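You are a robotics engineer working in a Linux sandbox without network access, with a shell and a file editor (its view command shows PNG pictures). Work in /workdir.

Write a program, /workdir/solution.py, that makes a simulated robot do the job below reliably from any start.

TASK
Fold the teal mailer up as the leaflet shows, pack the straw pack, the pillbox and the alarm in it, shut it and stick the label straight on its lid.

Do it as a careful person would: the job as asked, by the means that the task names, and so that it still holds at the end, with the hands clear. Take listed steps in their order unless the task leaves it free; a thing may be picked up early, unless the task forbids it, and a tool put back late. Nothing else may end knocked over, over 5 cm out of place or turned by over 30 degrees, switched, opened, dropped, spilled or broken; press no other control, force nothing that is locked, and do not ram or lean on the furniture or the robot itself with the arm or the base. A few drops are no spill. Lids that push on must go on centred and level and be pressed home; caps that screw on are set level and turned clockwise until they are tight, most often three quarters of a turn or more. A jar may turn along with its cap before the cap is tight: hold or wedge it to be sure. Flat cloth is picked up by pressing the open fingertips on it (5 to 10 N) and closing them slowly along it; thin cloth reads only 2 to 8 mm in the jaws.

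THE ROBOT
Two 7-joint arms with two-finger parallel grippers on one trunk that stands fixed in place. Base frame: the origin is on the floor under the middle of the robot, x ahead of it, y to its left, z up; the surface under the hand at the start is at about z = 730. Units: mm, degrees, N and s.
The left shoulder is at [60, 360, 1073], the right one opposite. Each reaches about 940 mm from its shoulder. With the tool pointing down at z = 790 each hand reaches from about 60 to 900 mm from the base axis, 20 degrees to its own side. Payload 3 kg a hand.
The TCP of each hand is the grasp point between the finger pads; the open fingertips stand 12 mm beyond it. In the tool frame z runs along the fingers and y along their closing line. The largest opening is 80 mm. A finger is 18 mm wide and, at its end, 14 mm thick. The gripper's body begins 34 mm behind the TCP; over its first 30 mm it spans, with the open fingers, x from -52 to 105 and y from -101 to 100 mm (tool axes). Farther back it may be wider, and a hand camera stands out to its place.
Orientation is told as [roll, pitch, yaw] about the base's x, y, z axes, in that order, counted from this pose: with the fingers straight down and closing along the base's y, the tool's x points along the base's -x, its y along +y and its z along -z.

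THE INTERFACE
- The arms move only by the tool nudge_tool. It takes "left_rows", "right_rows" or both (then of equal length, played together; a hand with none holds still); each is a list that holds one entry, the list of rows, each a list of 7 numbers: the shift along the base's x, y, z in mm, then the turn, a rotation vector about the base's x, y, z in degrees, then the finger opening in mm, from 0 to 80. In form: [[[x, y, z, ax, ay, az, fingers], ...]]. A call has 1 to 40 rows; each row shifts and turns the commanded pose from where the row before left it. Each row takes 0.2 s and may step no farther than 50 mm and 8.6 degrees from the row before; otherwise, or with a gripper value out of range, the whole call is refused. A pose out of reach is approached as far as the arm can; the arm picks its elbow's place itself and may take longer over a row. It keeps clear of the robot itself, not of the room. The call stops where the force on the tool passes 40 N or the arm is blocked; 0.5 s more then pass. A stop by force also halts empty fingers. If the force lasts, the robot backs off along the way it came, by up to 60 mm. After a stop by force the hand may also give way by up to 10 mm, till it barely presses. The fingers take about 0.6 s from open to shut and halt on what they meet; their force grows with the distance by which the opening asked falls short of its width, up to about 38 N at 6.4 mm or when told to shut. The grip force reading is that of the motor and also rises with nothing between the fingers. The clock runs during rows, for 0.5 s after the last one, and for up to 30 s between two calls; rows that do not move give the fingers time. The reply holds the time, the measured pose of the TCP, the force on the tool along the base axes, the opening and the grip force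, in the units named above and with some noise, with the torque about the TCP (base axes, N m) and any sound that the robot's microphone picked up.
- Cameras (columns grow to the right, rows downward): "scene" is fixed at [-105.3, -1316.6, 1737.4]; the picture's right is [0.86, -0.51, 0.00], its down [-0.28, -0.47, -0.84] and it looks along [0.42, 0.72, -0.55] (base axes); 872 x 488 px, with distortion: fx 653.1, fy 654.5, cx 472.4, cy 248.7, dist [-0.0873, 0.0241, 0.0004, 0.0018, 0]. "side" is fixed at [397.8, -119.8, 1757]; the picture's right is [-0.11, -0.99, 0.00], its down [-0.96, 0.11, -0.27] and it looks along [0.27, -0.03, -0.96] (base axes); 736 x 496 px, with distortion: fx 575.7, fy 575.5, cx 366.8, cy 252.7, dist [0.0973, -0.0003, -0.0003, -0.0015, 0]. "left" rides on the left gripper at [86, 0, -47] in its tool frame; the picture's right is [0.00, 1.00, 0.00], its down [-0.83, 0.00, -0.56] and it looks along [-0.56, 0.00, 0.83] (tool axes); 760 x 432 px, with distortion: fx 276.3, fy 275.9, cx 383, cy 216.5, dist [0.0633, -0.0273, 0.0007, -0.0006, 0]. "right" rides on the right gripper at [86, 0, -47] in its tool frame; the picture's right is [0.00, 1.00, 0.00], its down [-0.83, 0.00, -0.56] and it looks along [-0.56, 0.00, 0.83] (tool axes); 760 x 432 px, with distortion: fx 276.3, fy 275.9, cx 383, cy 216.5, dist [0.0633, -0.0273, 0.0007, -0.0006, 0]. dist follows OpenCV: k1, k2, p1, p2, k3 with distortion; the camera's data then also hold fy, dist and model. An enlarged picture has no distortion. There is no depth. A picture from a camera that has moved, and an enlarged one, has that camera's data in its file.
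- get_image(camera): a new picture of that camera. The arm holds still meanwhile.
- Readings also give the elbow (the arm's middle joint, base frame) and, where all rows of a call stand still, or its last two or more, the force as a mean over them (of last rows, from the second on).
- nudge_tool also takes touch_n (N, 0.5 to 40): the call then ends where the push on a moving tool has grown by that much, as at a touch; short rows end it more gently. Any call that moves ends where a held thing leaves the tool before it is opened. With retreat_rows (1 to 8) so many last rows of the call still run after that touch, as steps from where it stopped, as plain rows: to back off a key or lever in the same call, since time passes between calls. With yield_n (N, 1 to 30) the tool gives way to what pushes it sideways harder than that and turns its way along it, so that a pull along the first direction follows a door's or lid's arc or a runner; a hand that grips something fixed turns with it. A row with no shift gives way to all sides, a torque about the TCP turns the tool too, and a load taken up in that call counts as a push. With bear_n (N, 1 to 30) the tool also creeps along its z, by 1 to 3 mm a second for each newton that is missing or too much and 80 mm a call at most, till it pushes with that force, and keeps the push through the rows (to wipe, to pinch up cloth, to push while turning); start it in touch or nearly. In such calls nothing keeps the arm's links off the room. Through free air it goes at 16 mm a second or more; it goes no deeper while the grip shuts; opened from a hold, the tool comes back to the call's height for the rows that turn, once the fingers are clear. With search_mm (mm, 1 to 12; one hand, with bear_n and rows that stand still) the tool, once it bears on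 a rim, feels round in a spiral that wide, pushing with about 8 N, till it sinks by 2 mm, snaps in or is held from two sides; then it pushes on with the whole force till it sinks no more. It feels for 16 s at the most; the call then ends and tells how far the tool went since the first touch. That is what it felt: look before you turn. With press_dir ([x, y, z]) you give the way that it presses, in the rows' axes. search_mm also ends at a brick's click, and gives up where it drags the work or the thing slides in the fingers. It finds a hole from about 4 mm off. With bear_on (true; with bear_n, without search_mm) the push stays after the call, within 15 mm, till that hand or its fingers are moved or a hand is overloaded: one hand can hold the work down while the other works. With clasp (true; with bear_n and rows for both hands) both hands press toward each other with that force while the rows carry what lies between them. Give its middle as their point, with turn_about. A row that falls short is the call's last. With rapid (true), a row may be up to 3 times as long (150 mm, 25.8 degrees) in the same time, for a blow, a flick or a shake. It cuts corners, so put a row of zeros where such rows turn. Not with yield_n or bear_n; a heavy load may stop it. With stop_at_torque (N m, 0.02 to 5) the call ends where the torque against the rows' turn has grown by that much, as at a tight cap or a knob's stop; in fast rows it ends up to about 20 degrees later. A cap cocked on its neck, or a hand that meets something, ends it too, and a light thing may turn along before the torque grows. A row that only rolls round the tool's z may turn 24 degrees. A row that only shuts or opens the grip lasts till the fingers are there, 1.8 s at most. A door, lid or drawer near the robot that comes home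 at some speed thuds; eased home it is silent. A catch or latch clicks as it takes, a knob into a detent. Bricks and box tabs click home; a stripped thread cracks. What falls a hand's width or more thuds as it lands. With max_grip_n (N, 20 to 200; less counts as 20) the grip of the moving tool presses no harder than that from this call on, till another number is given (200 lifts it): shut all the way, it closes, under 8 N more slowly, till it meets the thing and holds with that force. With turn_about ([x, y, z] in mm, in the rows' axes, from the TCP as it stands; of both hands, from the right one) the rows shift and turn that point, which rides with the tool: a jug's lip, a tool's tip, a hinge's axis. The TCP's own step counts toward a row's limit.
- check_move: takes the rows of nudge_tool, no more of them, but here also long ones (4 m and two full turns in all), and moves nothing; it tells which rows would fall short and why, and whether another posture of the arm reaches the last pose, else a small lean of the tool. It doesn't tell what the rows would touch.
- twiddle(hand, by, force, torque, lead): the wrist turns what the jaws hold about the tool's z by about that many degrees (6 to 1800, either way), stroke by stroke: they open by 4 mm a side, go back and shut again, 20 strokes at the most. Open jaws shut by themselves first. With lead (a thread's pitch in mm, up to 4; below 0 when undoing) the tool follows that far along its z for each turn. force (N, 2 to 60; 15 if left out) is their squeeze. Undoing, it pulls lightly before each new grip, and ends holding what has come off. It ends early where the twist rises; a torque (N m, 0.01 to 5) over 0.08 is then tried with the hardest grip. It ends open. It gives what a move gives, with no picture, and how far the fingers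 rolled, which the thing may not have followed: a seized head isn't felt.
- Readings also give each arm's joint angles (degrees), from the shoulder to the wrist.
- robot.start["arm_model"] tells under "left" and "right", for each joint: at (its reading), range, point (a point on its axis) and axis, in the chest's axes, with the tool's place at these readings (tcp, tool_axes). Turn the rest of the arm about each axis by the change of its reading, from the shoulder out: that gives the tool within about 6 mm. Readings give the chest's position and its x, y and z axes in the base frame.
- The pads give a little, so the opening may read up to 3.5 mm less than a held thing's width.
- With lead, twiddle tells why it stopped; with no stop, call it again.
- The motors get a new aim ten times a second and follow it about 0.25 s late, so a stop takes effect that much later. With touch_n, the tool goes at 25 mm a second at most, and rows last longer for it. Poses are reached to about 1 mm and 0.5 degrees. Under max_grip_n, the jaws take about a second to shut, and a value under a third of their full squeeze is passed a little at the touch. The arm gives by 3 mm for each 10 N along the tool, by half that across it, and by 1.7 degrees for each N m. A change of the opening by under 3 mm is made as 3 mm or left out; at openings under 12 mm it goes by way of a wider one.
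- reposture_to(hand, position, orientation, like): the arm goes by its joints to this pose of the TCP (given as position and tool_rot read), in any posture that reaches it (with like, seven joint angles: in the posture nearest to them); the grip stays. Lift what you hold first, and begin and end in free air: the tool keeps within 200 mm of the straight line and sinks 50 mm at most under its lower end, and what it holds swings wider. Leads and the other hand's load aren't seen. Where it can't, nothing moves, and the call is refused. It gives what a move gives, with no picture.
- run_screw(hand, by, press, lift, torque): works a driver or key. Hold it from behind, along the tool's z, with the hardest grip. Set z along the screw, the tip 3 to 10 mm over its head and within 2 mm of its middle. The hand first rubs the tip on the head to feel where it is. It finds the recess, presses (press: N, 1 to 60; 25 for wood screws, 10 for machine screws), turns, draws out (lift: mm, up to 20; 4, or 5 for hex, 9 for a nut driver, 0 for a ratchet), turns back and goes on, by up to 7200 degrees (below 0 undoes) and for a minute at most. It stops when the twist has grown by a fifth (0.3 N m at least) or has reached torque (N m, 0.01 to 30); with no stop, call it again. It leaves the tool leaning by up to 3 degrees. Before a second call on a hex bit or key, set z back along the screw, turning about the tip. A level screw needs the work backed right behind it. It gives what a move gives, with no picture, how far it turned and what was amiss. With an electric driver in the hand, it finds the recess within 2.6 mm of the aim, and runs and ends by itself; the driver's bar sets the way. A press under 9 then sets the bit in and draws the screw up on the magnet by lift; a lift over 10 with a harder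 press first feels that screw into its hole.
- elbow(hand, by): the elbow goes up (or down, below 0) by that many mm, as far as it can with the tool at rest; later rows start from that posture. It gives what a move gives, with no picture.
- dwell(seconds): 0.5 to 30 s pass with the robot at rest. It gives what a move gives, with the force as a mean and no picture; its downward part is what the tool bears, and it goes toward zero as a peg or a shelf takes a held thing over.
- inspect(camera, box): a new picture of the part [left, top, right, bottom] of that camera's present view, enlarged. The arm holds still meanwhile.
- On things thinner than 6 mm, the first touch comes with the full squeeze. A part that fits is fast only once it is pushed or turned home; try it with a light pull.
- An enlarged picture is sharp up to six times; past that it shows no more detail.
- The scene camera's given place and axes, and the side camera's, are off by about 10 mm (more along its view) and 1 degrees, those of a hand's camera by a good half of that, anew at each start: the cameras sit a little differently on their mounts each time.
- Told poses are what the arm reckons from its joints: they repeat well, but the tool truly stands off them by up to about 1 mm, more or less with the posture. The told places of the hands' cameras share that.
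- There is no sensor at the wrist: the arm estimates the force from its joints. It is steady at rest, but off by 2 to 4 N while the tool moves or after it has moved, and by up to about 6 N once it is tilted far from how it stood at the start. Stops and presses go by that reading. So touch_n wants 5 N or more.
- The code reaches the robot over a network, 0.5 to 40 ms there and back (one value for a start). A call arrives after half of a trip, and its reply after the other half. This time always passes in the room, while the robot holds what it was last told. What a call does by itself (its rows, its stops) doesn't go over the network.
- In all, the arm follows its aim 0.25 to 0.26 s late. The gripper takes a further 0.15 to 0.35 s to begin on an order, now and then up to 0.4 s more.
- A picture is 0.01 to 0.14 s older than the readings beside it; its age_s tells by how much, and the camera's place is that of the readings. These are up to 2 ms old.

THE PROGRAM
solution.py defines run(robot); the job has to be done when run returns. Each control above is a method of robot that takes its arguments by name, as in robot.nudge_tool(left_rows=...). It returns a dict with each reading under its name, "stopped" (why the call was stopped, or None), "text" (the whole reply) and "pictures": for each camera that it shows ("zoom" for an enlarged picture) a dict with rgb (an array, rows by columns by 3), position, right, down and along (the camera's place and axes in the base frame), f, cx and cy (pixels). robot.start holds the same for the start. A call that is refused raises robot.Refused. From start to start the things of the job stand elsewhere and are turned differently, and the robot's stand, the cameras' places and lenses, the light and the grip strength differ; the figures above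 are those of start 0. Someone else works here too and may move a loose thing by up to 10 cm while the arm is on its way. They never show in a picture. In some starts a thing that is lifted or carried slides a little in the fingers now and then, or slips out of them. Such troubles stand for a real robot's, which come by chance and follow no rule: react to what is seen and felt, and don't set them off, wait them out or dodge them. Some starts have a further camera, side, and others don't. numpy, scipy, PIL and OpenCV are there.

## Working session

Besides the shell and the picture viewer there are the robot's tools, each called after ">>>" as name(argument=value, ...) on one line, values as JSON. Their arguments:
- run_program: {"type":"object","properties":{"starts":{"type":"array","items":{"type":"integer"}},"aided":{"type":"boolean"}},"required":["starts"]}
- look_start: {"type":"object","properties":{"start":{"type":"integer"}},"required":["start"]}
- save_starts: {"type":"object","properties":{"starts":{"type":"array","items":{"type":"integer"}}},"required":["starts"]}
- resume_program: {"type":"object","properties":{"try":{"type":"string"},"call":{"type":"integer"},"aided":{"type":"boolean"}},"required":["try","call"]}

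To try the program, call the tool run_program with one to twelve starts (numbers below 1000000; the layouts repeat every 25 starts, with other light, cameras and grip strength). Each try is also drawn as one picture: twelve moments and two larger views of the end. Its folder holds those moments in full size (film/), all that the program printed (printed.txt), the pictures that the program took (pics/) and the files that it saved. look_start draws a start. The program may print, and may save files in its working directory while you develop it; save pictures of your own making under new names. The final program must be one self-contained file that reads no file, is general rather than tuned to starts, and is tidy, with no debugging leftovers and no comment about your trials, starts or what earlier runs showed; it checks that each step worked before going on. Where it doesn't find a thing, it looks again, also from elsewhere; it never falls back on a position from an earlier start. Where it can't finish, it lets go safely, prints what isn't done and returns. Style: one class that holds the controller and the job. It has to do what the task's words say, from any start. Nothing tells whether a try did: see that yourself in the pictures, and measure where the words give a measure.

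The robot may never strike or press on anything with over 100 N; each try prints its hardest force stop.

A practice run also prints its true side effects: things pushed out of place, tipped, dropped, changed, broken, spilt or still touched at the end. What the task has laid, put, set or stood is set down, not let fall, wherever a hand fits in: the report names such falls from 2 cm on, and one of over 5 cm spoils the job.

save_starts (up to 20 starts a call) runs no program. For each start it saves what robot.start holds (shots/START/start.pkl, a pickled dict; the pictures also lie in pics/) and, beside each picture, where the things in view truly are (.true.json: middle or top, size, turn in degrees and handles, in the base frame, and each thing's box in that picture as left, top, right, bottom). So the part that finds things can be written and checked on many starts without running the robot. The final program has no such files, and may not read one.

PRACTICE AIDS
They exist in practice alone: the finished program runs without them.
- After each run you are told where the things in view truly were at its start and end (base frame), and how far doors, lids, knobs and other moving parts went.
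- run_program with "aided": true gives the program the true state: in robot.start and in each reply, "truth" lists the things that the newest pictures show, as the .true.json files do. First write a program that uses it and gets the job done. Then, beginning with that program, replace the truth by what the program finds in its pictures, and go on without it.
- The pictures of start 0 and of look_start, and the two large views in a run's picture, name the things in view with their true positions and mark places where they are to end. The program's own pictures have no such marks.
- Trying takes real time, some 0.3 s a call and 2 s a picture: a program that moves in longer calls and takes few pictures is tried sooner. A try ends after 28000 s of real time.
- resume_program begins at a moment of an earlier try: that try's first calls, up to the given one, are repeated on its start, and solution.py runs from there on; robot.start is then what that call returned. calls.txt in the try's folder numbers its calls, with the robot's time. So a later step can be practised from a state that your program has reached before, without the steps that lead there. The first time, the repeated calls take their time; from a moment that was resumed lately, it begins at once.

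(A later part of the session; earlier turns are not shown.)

View /workdir/dev/m.png

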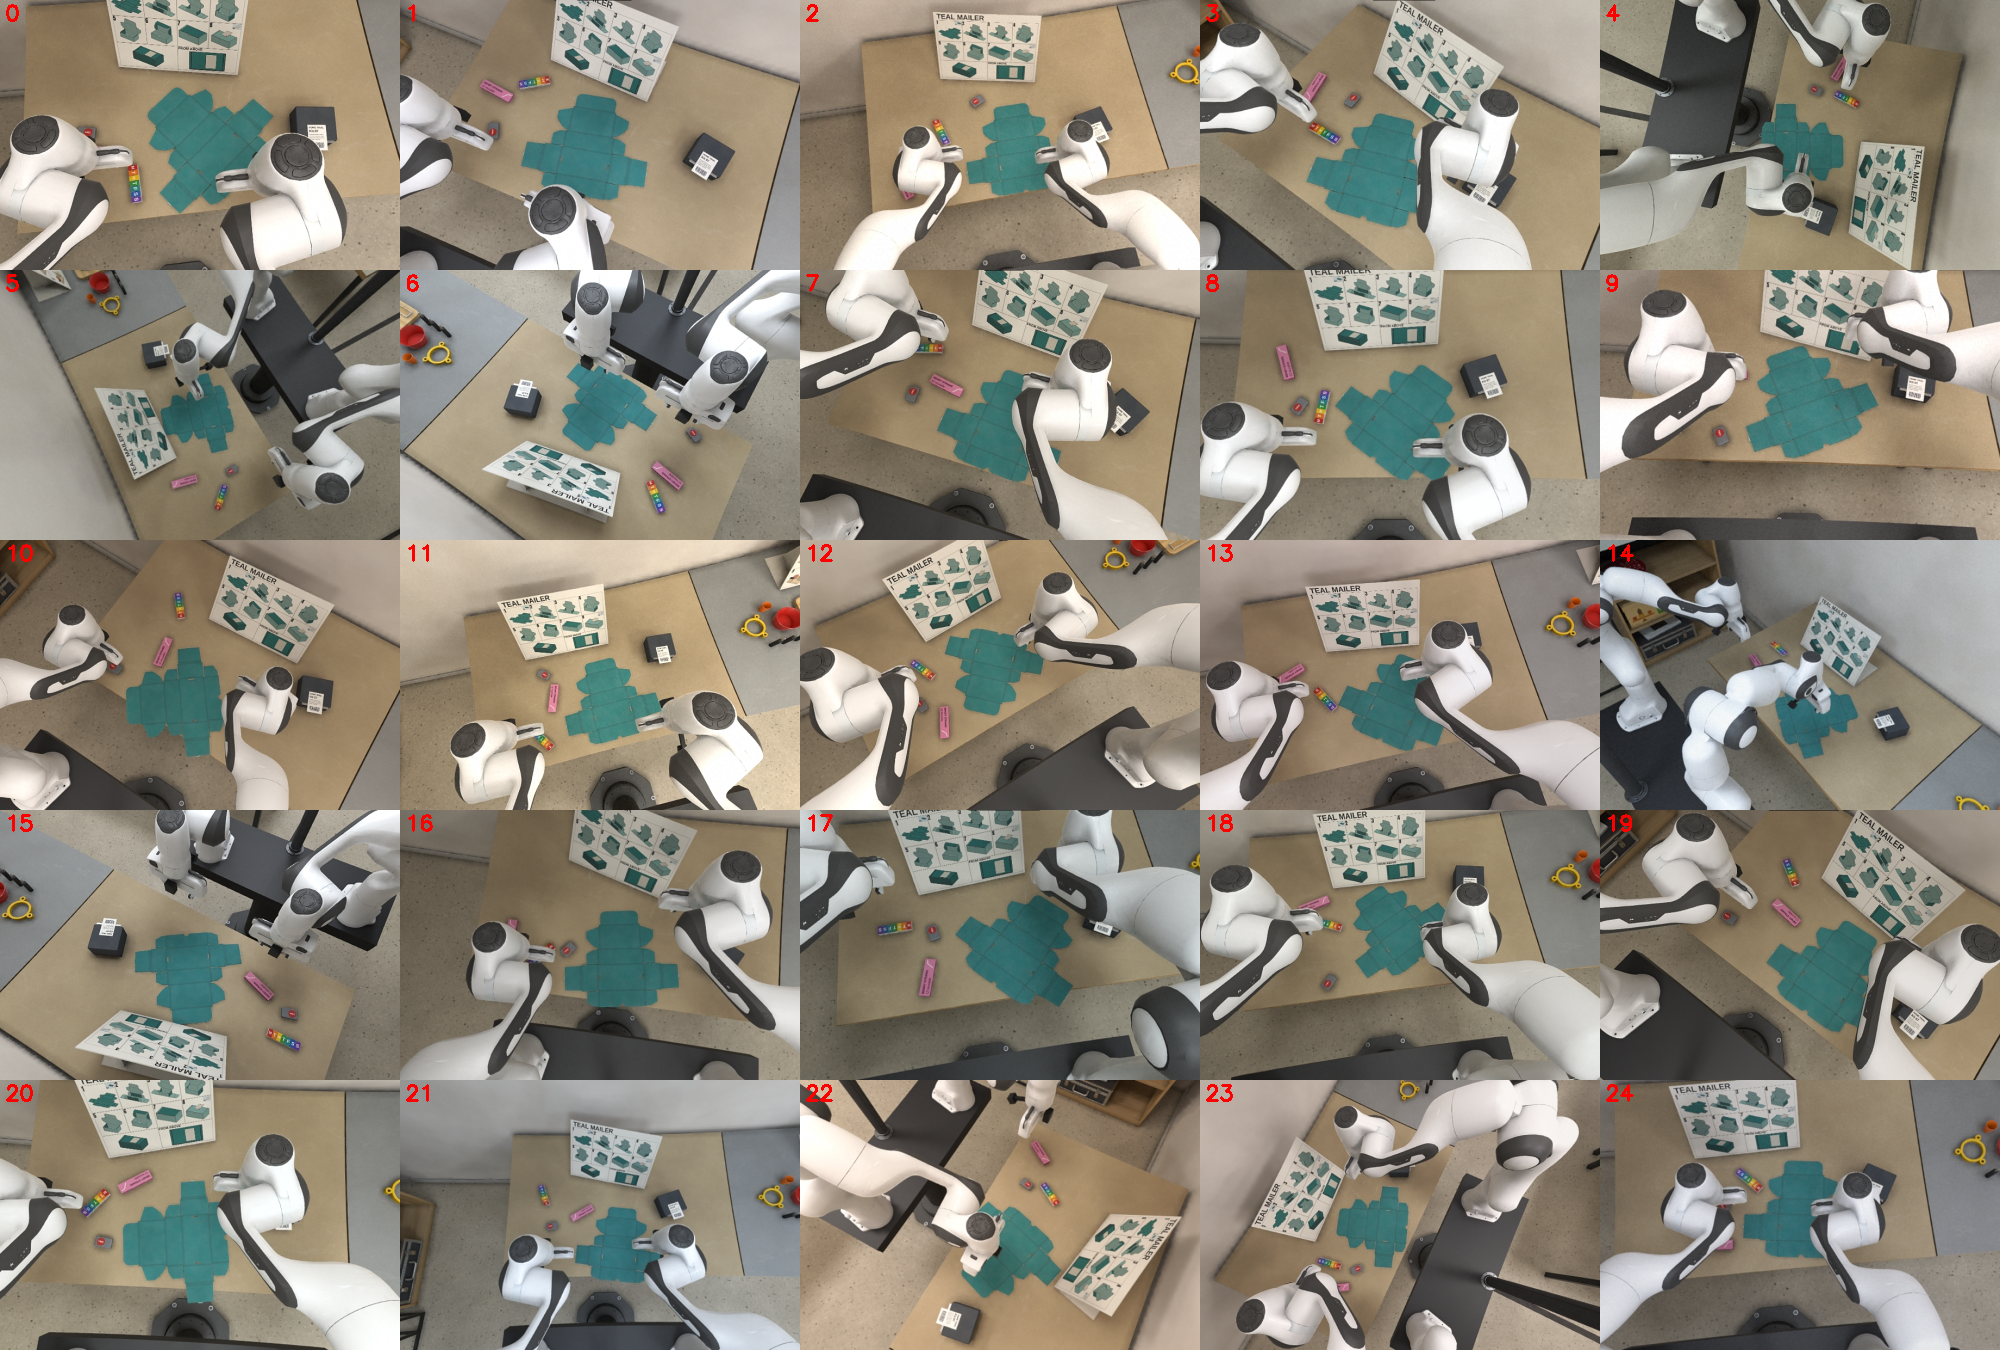

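```bash
cd /workdir; cat > solution.py <<'E'
import numpy as np, cv2, json
def run(robot):
    print(json.dumps(robot.start.get('truth'))[:6000])
    # move hands out of the way
    r=robot.nudge_tool(left_rows=[[[0,20,10,0,0,0,80]]*6],right_rows=[[[0,-30,10,0,0,0,80]]*6])
    print(r['text'], list(r['pictures']))
    r=robot.get_image(camera='side')
    r=robot.inspect(camera='side',box=[230,0,480,180])
    r=robot.inspect(camera='side',box=[240,40,350,110])
    r=robot.inspect(camera='side',box=[340,40,450,110])
    r=robot.inspect(camera='side',box=[250,140,520,420])
    print(r['text'])
E
```

```text
(no output)
```

>>> run_program(starts=[2], aided=true)

```text
start 2: the program ran to its end; ended at 2 s after 6 calls; force stops 0; side effects: none; picture: runs/003_start2/film.png
truly, at the start (base frame, mm): teal mailer middle [550.0, -129.0, 731.0], turned -91.0 degrees; straw pack middle [551.0, 356.0, 738.0], turned 20.0 degrees; teal mailer inside top [554.0, -129.0, 733.0], turned -91.0 degrees; pillbox middle [744.0, 181.0, 738.0], turned -162.0 degrees; alarm middle [861.0, 8.0, 737.0], turned 115.0 degrees; label middle [613.0, -456.0, 805.0], turned -78.0 degrees; teal mailer right front ear middle [468.0, -241.0, 731.0], turned to -0.0 degrees (shut 90.0, open 0.0); teal mailer right outer wall middle [549.0, -254.0, 731.0], turned to -0.0 degrees (shut 90.0, open 0.0); teal mailer right wall top middle [549.0, -289.0, 731.0], turned to -0.0 degrees (shut 90.0, open 0.0); teal mailer right inner wall middle [549.0, -323.0, 731.0], turned to -0.0 degrees (shut 90.0, open 0.0); teal mailer front wall middle [468.0, -129.0, 731.0], turned to 0.0 degrees (shut 90.0, open 0.0); teal mailer right back ear middle [631.0, -243.0, 731.0],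 turned to 0.0 degrees (shut 90.0, open 0.0); teal mailer left inner wall middle [552.0, 64.0, 731.0], turned to -0.0 degrees (shut 90.0, open 0.0); teal mailer left wall top middle [552.0, 31.0, 731.0], turned to -0.0 degrees (shut 90.0, open 0.0); teal mailer back wall middle [634.0, -130.0, 731.0], turned to -0.0 degrees (shut 90.0, open 0.0); teal mailer left outer wall middle [552.0, -4.0, 731.0], turned to -0.0 degrees (shut 90.0, open 0.0)
truly, at the end (base frame, mm): teal mailer middle [550.0, -129.0, 731.0], turned -91.0 degrees; straw pack middle [551.0, 356.0, 738.0], turned 20.0 degrees; teal mailer inside top [554.0, -129.0, 733.0], turned -91.0 degrees; pillbox middle [744.0, 181.0, 738.0], turned -162.0 degrees; alarm middle [861.0, 8.0, 737.0], turned 115.0 degrees; label middle [613.0, -456.0, 805.0], turned -78.0 degrees; label feeder middle [655.0, -447.0, 767.0], turned -78.0 degrees; teal mailer right inner wall middle [549.0, -323.0, 731.0], turned to -0.0 degrees (shut 90.0, open 0.0); teal mailer right wall top middle [549.0, -289.0, 731.0], turned to -0.0 degrees (shut 90.0, open 0.0); teal mailer right outer wall middle [549.0, -254.0, 731.0], turned to -0.0 degrees (shut 90.0, open 0.0); teal mailer right front ear middle [468.0, -241.0, 731.0], turned to -0.0 degrees (shut 90.0, open 0.0); teal mailer right back ear middle [631.0, -243.0, 731.0], turned to 0.0 degrees (shut 90.0, open 0.0); teal mailer left inner wall middle [552.0, 64.0, 731.0], turned to -0.0 degrees (shut 90.0, open 0.0); teal mailer right lid wing middle [714.0, -236.0, 731.0], turned to 0.0 degrees (shut 90.0, open 0.0); teal mailer left wall top middle [552.0, 31.0, 731.0], turned to -0.0 degrees (shut 90.0, open 0.0); teal mailer front wall middle [468.0, -129.0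, 731.0], turned to 0.0 degrees (shut 90.0, open 0.0)
truly, parts that move: teal mailer right front ear turns from 90 (shut) to 0 (open) degrees: -0 at the start, -0 to -0 on the way, -0 at the end; teal mailer right outer wall turns from 90 (shut) to 0 (open) degrees: -0 at the start, -0 to -0 on the way, -0 at the end; teal mailer right wall top turns from 90 (shut) to 0 (open) degrees: -0 at the start, -0 to -0 on the way, -0 at the end; teal mailer right inner wall turns from 90 (shut) to 0 (open) degrees: -0 at the start, -0 to -0 on the way, -0 at the end; teal mailer front wall turns from 90 (shut) to 0 (open) degrees: 0 at the start, 0 to 0 on the way, 0 at the end; teal mailer right back ear turns from 90 (shut) to 0 (open) degrees: 0 at the start, 0 to 0 on the way, 0 at the end; teal mailer left inner wall turns from 90 (shut) to 0 (open) degrees: -0 at the start, -0 to -0 on the way, -0 at the end; teal mailer left wall top turns from 90 (shut) to 0 (open) degrees: -0 at the start, -0 to -0 on the way, -0 at the end
name": "teal mailer right wall top", "centre": [549.0, -289.0, 731.0], "moves": "turns", "axis": [-1.0, 0.01, 0.0], "pivot": [549.0, -286.0, 731.0], "now": -0.0, "shut_open": [90.0, 0.0]}, {"name": "teal mailer right inner wall", "centre": [549.0, -323.0, 731.0], "handles": [[549.0, -347.0, 731.0]], "moves": "turns", "axis": [-1.0, 0.01, 0.0], "pivot": [549.0, -292.0, 731.0], "now": -0.0, "shut_open": [90.0, 0.0]}, {"name": "teal mailer front wall", "centre": [468.0, -129.0, 731.0], "moves": "turns", "axis": [0.01, 1.0, 0.0], "pivot": [499.0, -129.0, 731.0], "now": 0.0, "shut_open": [90.0, 0.0]}, {"name": "teal mailer right back ear", "centre": [631.0, -243.0, 731.0], "handles": [[627.0, -259.0, 731.0]], "moves": "turns", "axis": [-1.0, 0.01, 0.0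], "pivot": [633.0, -220.0, 731.0], "now": 0.0, "shut_open": [90.0, 0.0]}, {"name": "teal mailer left inner wall", "centre": [552.0, 64.0, 731.0], "handles": [[552.0, 88.0, 731.0]], "moves": "turns", "axis": [1.0, -0.01, 0.0], "pivot": [552.0, 34.0, 731.0], "now": -0.0, "shut_open": [90.0, 0.0]}, {"name": "teal mailer left wall top", "centre": [552.0, 31.0, 731.0], "moves": "turns", "axis": [1.0, -0.01, 0.0], "pivot": [552.0, 27.0, 731.0], "now": -0.0, "shut_open": [90.0, 0.0]}, {"name": "teal mailer back wall", "centre": [634.0, -130.0, 731.0], "moves": "turns", "axis": [-0.01, -1.0, 0.0], "pivot": [602.0, -130.0, 731.0], "now": -0.0, "shut_open": [90.0, 0.0]}, {"name": "teal mailer left outer wall", "centre": [552.0, -4.0, 731.0], "moves": "turns", "axis": [1.0, -0.01, 0.0], "pivot": [551.0, -36.0, 731.0], "now": -0.0, "shut_open": [90.0, 0.0]}]
t: 1.8
left_position: [549.1, 307.9, 1053.7]
left_tool_rot: [-0.1, 0.0, 0.0]
left_wrist_force: [-1.7, -1.2, -2.0]
left_ft_torque: [0.13, -0.36, -0.02]
left_gripper_width: 80.1
left_grasp_force: 0.1
left_joint angles: [8.1, -8.4, -2.0, 130.9, -0.2, 57.4, 6.2]
left_elbow: [95.0, 358.1, 1397.9]
right_position: [496.9, -429.4, 1041.8]
right_tool_rot: [0.2, -0.1, 0.0]
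right_wrist_force: [-0.5, 1.1, -0.6]
right_ft_torque: [-0.25, -0.08, -0.15]
right_gripper_width: 80.1
right_grasp_force: 0.0
right_joint angles: [-1.2, -16.3, -7.7, 140.8, -2.4, 55.3, -7.2]
right_elbow: [49.8, -371.0, 1399.1]
left joints allow a turn about the tool's z of: [220.0, -110.0]
right joints allow a turn about the tool's z of: [130.0, -210.0]
chest position: [-0.0, 0.1, 1073.0]
chest axes: [[1.0, 0.0, -0.0001], [0.0, 1.0, -0.0001], [0.0001, 0.0001, 1.0]] []
1.79 times; it has an f, cx and cy of its own
```

```bash
cd /workdir; ls -R runs/003_start2; cat runs/003_start2/calls.txt; head -c 7000 runs/003_start2/printed.txt
```

```text
runs/003_start2:
calls.txt
film
film.png
pics
printed.txt
solution.py

runs/003_start2/film:
00_0s.png
01_0s.png
02_0s.png
03_0s.png
04_0s.png
05_0s.png
06_2s.png
07_2s.png
08_2s.png
09_2s.png
10_2s.png
11_2s.png

runs/003_start2/pics:
000_left.json
000_left.png
000_right.json
000_right.png
000_scene.json
000_scene.png
000_side.json
000_side.png
002_side.json
002_side.png
003_zoom.json
003_zoom.png
004_zoom.json
004_zoom.png
005_zoom.json
005_zoom.png
006_zoom.json
006_zoom.png
1 1.8 s nudge_tool
2 1.8 s get_image
3 1.9 s inspect
4 1.9 s inspect
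5 1.9 s inspect
6 1.9 s inspect
[{"name": "teal mailer", "centre": [550.0, -129.0, 731.0], "size": [186.0, 103.0, 3.0], "yaw": -91.0, "tilt": 0, "foot_top_z": [730.0, 733.0]}, {"name": "straw pack", "centre": [551.0, 356.0, 738.0], "size": [130.0, 36.0, 16.0], "yaw": 20.0, "tilt": 0, "foot_top_z": [730.0, 746.0]}, {"name": "teal mailer inside", "top": [554.0, -129.0, 733.0], "size": [142.0, 76.0], "yaw": -91.0}, {"name": "pillbox", "centre": [744.0, 181.0, 738.0], "size": [119.0, 32.0, 16.0], "yaw": -162.0, "tilt": 0, "foot_top_z": [730.0, 746.0]}, {"name": "alarm", "centre": [861.0, 8.0, 737.0], "size": [62.0, 40.0, 15.0], "yaw": 115.0, "tilt": 0, "foot_top_z": [730.0, 745.0]}, {"name": "label", "centre": [613.0, -456.0, 805.0], "size": [55.0, 80.0, 0.0], "yaw": -78.0, "tilt": 0, "foot_top_z": [805.0, 806.0]}, {"name": "teal mailer right front ear", "centre": [468.0, -241.0, 731.0], "handles": [[472.0, -258.0, 731.0]], "moves": "turns", "axis": [-1.0, 0.01, 0.0], "pivot": [466.0, -219.0, 731.0], "now": -0.0, "shut_open": [90.0, 0.0]}, {"name": "teal mailer right outer wall", "centre": [549.0, -254.0, 731.0], "moves": "turns", "axis": [-1.0, 0.01, 0.0], "pivot": [550.0, -223.0, 731.0], "now": -0.0, "shut_open": [90.0, 0.0]}, {"name": "teal mailer right wall top", "centre": [549.0, -289.0, 731.0], "moves": "turns", "axis": [-1.0, 0.01, 0.0], "pivot": [549.0, -286.0, 731.0], "now": -0.0, "shut_open": [90.0, 0.0]}, {"name": "teal mailer right inner wall", "centre": [549.0, -323.0, 731.0], "handles": [[549.0, -347.0, 731.0]], "moves": "turns", "axis": [-1.0, 0.01, 0.0], "pivot": [549.0, -292.0, 731.0], "now": -0.0, "shut_open": [90.0, 0.0]}, {"name": "teal mailer front wall", "centre": [468.0, -129.0, 731.0], "moves": "turns", "axis": [0.01, 1.0, 0.0], "pivot": [499.0, -129.0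, 731.0], "now": 0.0, "shut_open": [90.0, 0.0]}, {"name": "teal mailer right back ear", "centre": [631.0, -243.0, 731.0], "handles": [[627.0, -259.0, 731.0]], "moves": "turns", "axis": [-1.0, 0.01, 0.0], "pivot": [633.0, -220.0, 731.0], "now": 0.0, "shut_open": [90.0, 0.0]}, {"name": "teal mailer left inner wall", "centre": [552.0, 64.0, 731.0], "handles": [[552.0, 88.0, 731.0]], "moves": "turns", "axis": [1.0, -0.01, 0.0], "pivot": [552.0, 34.0, 731.0], "now": -0.0, "shut_open": [90.0, 0.0]}, {"name": "teal mailer left wall top", "centre": [552.0, 31.0, 731.0], "moves": "turns", "axis": [1.0, -0.01, 0.0], "pivot": [552.0, 27.0, 731.0], "now": -0.0, "shut_open": [90.0, 0.0]}, {"name": "teal mailer back wall", "centre": [634.0, -130.0, 731.0], "moves": "turns", "axis": [-0.01, -1.0, 0.0], "pivot": [602.0, -130.0, 731.0], "now": -0.0, "shut_open": [90.0, 0.0]}, {"name": "teal mailer left outer wall", "centre": [552.0, -4.0, 731.0], "moves": "turns", "axis": [1.0, -0.01, 0.0], "pivot": [551.0, -36.0, 731.0], "now": -0.0, "shut_open": [90.0, 0.0]}]
t: 1.8
left_position: [549.1, 307.9, 1053.7]
left_tool_rot: [-0.1, 0.0, 0.0]
left_wrist_force: [-1.7, -1.2, -2.0]
left_ft_torque: [0.13, -0.36, -0.02]
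left_gripper_width: 80.1
left_grasp_force: 0.1
left_joint angles: [8.1, -8.4, -2.0, 130.9, -0.2, 57.4, 6.2]
left_elbow: [95.0, 358.1, 1397.9]
right_position: [496.9, -429.4, 1041.8]
right_tool_rot: [0.2, -0.1, 0.0]
right_wrist_force: [-0.5, 1.1, -0.6]
right_ft_torque: [-0.25, -0.08, -0.15]
right_gripper_width: 80.1
right_grasp_force: 0.0
right_joint angles: [-1.2, -16.3, -7.7, 140.8, -2.4, 55.3, -7.2]
right_elbow: [49.8, -371.0, 1399.1]
left joints allow a turn about the tool's z of: [220.0, -110.0]
right joints allow a turn about the tool's z of: [130.0, -210.0]
chest position: [-0.0, 0.1, 1073.0]
chest axes: [[1.0, 0.0, -0.0001], [0.0, 1.0, -0.0001], [0.0001, 0.0001, 1.0]] []
1.79 times; it has an f, cx and cy of its own
```

View /workdir/runs/003_start2/pics/003_zoom.png

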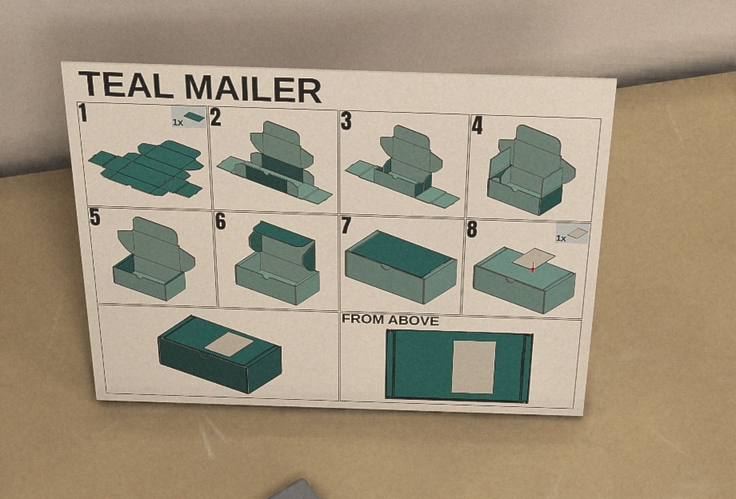

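View /workdir/runs/003_start2/pics/006_zoom.png

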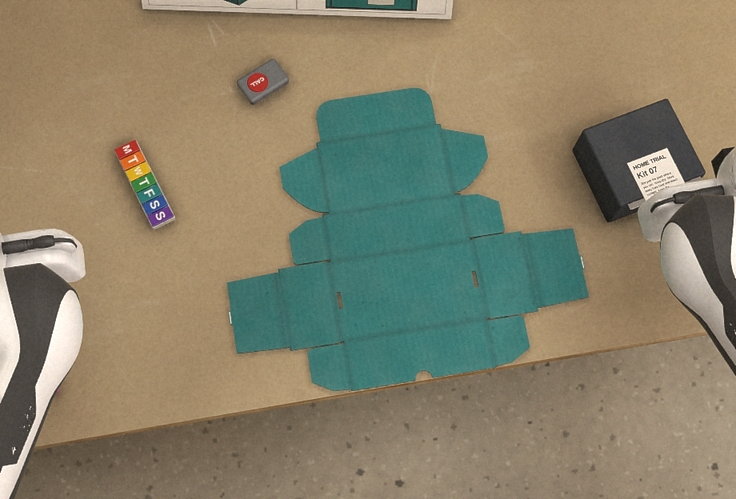

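View /workdir/runs/003_start2/film.png

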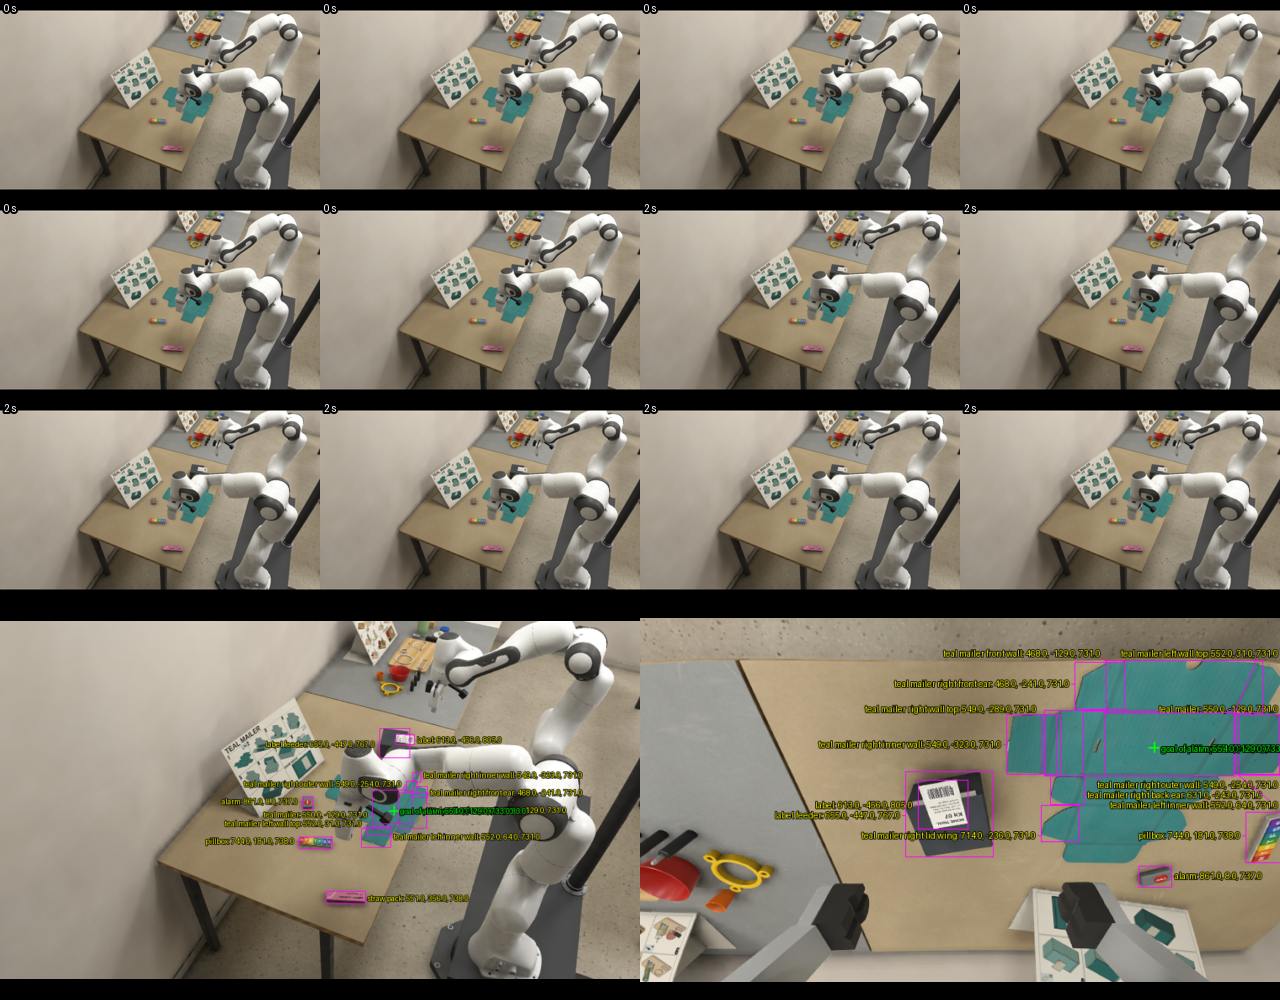

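```bash
cd /workdir; cat > solution.py <<'E'
import numpy as np, cv2, json
def run(robot):
    r=robot.nudge_tool(left_rows=[[[0,20,10,0,0,0,80]]*6],right_rows=[[[-15,-45,10,0,0,0,80]]*6])
    for b in ([250,25,355,95],[345,25,450,95],[255,65,360,135],[345,65,450,135],[350,100,440,155],[270,100,360,155],
       [440,180,560,260],[320,250,400,340],[400,240,480,320],[335,185,445,265],[345,260,455,345]):
        r=robot.inspect(camera='side',box=b)
    print(r['text'])
    r=robot.get_image(camera='right')
    r=robot.get_image(camera='scene')
    r=robot.inspect(camera='scene',box=[440,120,560,210])
E
```

```text
(no output)
```

>>> run_program(starts=[2], aided=true)

```text
start 2: the program ran to its end; ended at 2 s after 15 calls; force stops 0; side effects: none; picture: runs/004_start2/film.png
truly, at the start (base frame, mm): teal mailer middle [550.0, -129.0, 731.0], turned -91.0 degrees; straw pack middle [551.0, 356.0, 738.0], turned 20.0 degrees; teal mailer inside top [554.0, -129.0, 733.0], turned -91.0 degrees; pillbox middle [744.0, 181.0, 738.0], turned -162.0 degrees; alarm middle [861.0, 8.0, 737.0], turned 115.0 degrees; label middle [613.0, -456.0, 805.0], turned -78.0 degrees; teal mailer right front ear middle [468.0, -241.0, 731.0], turned to -0.0 degrees (shut 90.0, open 0.0); teal mailer right outer wall middle [549.0, -254.0, 731.0], turned to -0.0 degrees (shut 90.0, open 0.0); teal mailer right wall top middle [549.0, -289.0, 731.0], turned to -0.0 degrees (shut 90.0, open 0.0); teal mailer right inner wall middle [549.0, -323.0, 731.0], turned to -0.0 degrees (shut 90.0, open 0.0); teal mailer front wall middle [468.0, -129.0, 731.0], turned to 0.0 degrees (shut 90.0, open 0.0); teal mailer right back ear middle [631.0, -243.0,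 731.0], turned to 0.0 degrees (shut 90.0, open 0.0); teal mailer left inner wall middle [552.0, 64.0, 731.0], turned to -0.0 degrees (shut 90.0, open 0.0); teal mailer left wall top middle [552.0, 31.0, 731.0], turned to -0.0 degrees (shut 90.0, open 0.0); teal mailer back wall middle [634.0, -130.0, 731.0], turned to -0.0 degrees (shut 90.0, open 0.0); teal mailer left outer wall middle [552.0, -4.0, 731.0], turned to -0.0 degrees (shut 90.0, open 0.0)
truly, at the end (base frame, mm): teal mailer middle [550.0, -129.0, 731.0], turned -91.0 degrees; straw pack middle [551.0, 356.0, 738.0], turned 20.0 degrees; teal mailer inside top [554.0, -129.0, 733.0], turned -91.0 degrees; pillbox middle [744.0, 181.0, 738.0], turned -162.0 degrees; alarm middle [861.0, 8.0, 737.0], turned 115.0 degrees; label middle [613.0, -456.0, 805.0], turned -78.0 degrees; label feeder middle [655.0, -447.0, 767.0], turned -78.0 degrees; teal mailer right inner wall middle [549.0, -323.0, 731.0], turned to -0.0 degrees (shut 90.0, open 0.0); teal mailer left inner wall middle [552.0, 64.0, 731.0], turned to -0.0 degrees (shut 90.0, open 0.0); teal mailer right wall top middle [549.0, -289.0, 731.0], turned to -0.0 degrees (shut 90.0, open 0.0); teal mailer right front ear middle [468.0, -241.0, 731.0], turned to -0.0 degrees (shut 90.0, open 0.0); teal mailer left wall top middle [552.0, 31.0, 731.0], turned to -0.0 degrees (shut 90.0, open 0.0); teal mailer right outer wall middle [549.0, -254.0, 731.0], turned to -0.0 degrees (shut 90.0, open 0.0); teal mailer left outer wall middle [552.0, -4.0, 731.0], turned to -0.0 degrees (shut 90.0, open 0.0)
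truly, parts that move: teal mailer right front ear turns from 90 (shut) to 0 (open) degrees: -0 at the start, -0 to -0 on the way, -0 at the end; teal mailer right outer wall turns from 90 (shut) to 0 (open) degrees: -0 at the start, -0 to -0 on the way, -0 at the end; teal mailer right wall top turns from 90 (shut) to 0 (open) degrees: -0 at the start, -0 to -0 on the way, -0 at the end; teal mailer right inner wall turns from 90 (shut) to 0 (open) degrees: -0 at the start, -0 to -0 on the way, -0 at the end; teal mailer front wall turns from 90 (shut) to 0 (open) degrees: 0 at the start, 0 to 0 on the way, 0 at the end; teal mailer right back ear turns from 90 (shut) to 0 (open) degrees: 0 at the start, 0 to 0 on the way, 0 at the end; teal mailer left inner wall turns from 90 (shut) to 0 (open) degrees: -0 at the start, -0 to -0 on the way, -0 at the end; teal mailer left wall top turns from 90 (shut) to 0 (open) degrees: -0 at the start, -0 to -0 on the way, -0 at the end
5.88 times; it has an f, cx and cy of its own
```

```bash
cd /workdir; cat > dev/tile.py <<'E'
import sys,cv2,numpy as np,os
# tile.py out cols width files...
out=sys.argv[1]; cols=int(sys.argv[2]); w=int(sys.argv[3]); fs=sys.argv[4:]
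ims=[]
for f in fs:
    im=cv2.imread(f); h=int(im.shape[0]*w/im.shape[1]); im=cv2.resize(im,(w,h),interpolation=cv2.INTER_AREA)
    cv2.putText(im,os.path.basename(f)[:-4],(3,14),0,0.5,(0,0,255),1); ims.append(im)
rows=[]
for i in range(0,len(ims),cols):
    r=ims[i:i+cols]; H=max(a.shape[0] for a in r)
    R=np.zeros((H,w*cols,3),np.uint8)
    for j,a in enumerate(r): R[:a.shape[0],j*w:(j+1)*w]=a
    rows.append(R)
cv2.imwrite(out,np.vstack(rows))
E
P=runs/004_start2/pics; ls $P; python3 dev/tile.py dev/m.png 2 736 $P/00[2-7]_zoom.png; python3 dev/tile.py dev/m2.png 2 736 $P/00[89]_zoom.png $P/01[0-2]_zoom.png $P/013_right.png
```

```text
000_left.json
000_left.png
000_right.json
000_right.png
000_scene.json
000_scene.png
000_side.json
000_side.png
002_zoom.json
002_zoom.png
003_zoom.json
003_zoom.png
004_zoom.json
004_zoom.png
005_zoom.json
005_zoom.png
006_zoom.json
006_zoom.png
007_zoom.json
007_zoom.png
008_zoom.json
008_zoom.png
009_zoom.json
009_zoom.png
010_zoom.json
010_zoom.png
011_zoom.json
011_zoom.png
012_zoom.json
012_zoom.png
013_right.json
013_right.png
014_scene.json
014_scene.png
015_zoom.json
015_zoom.png
```

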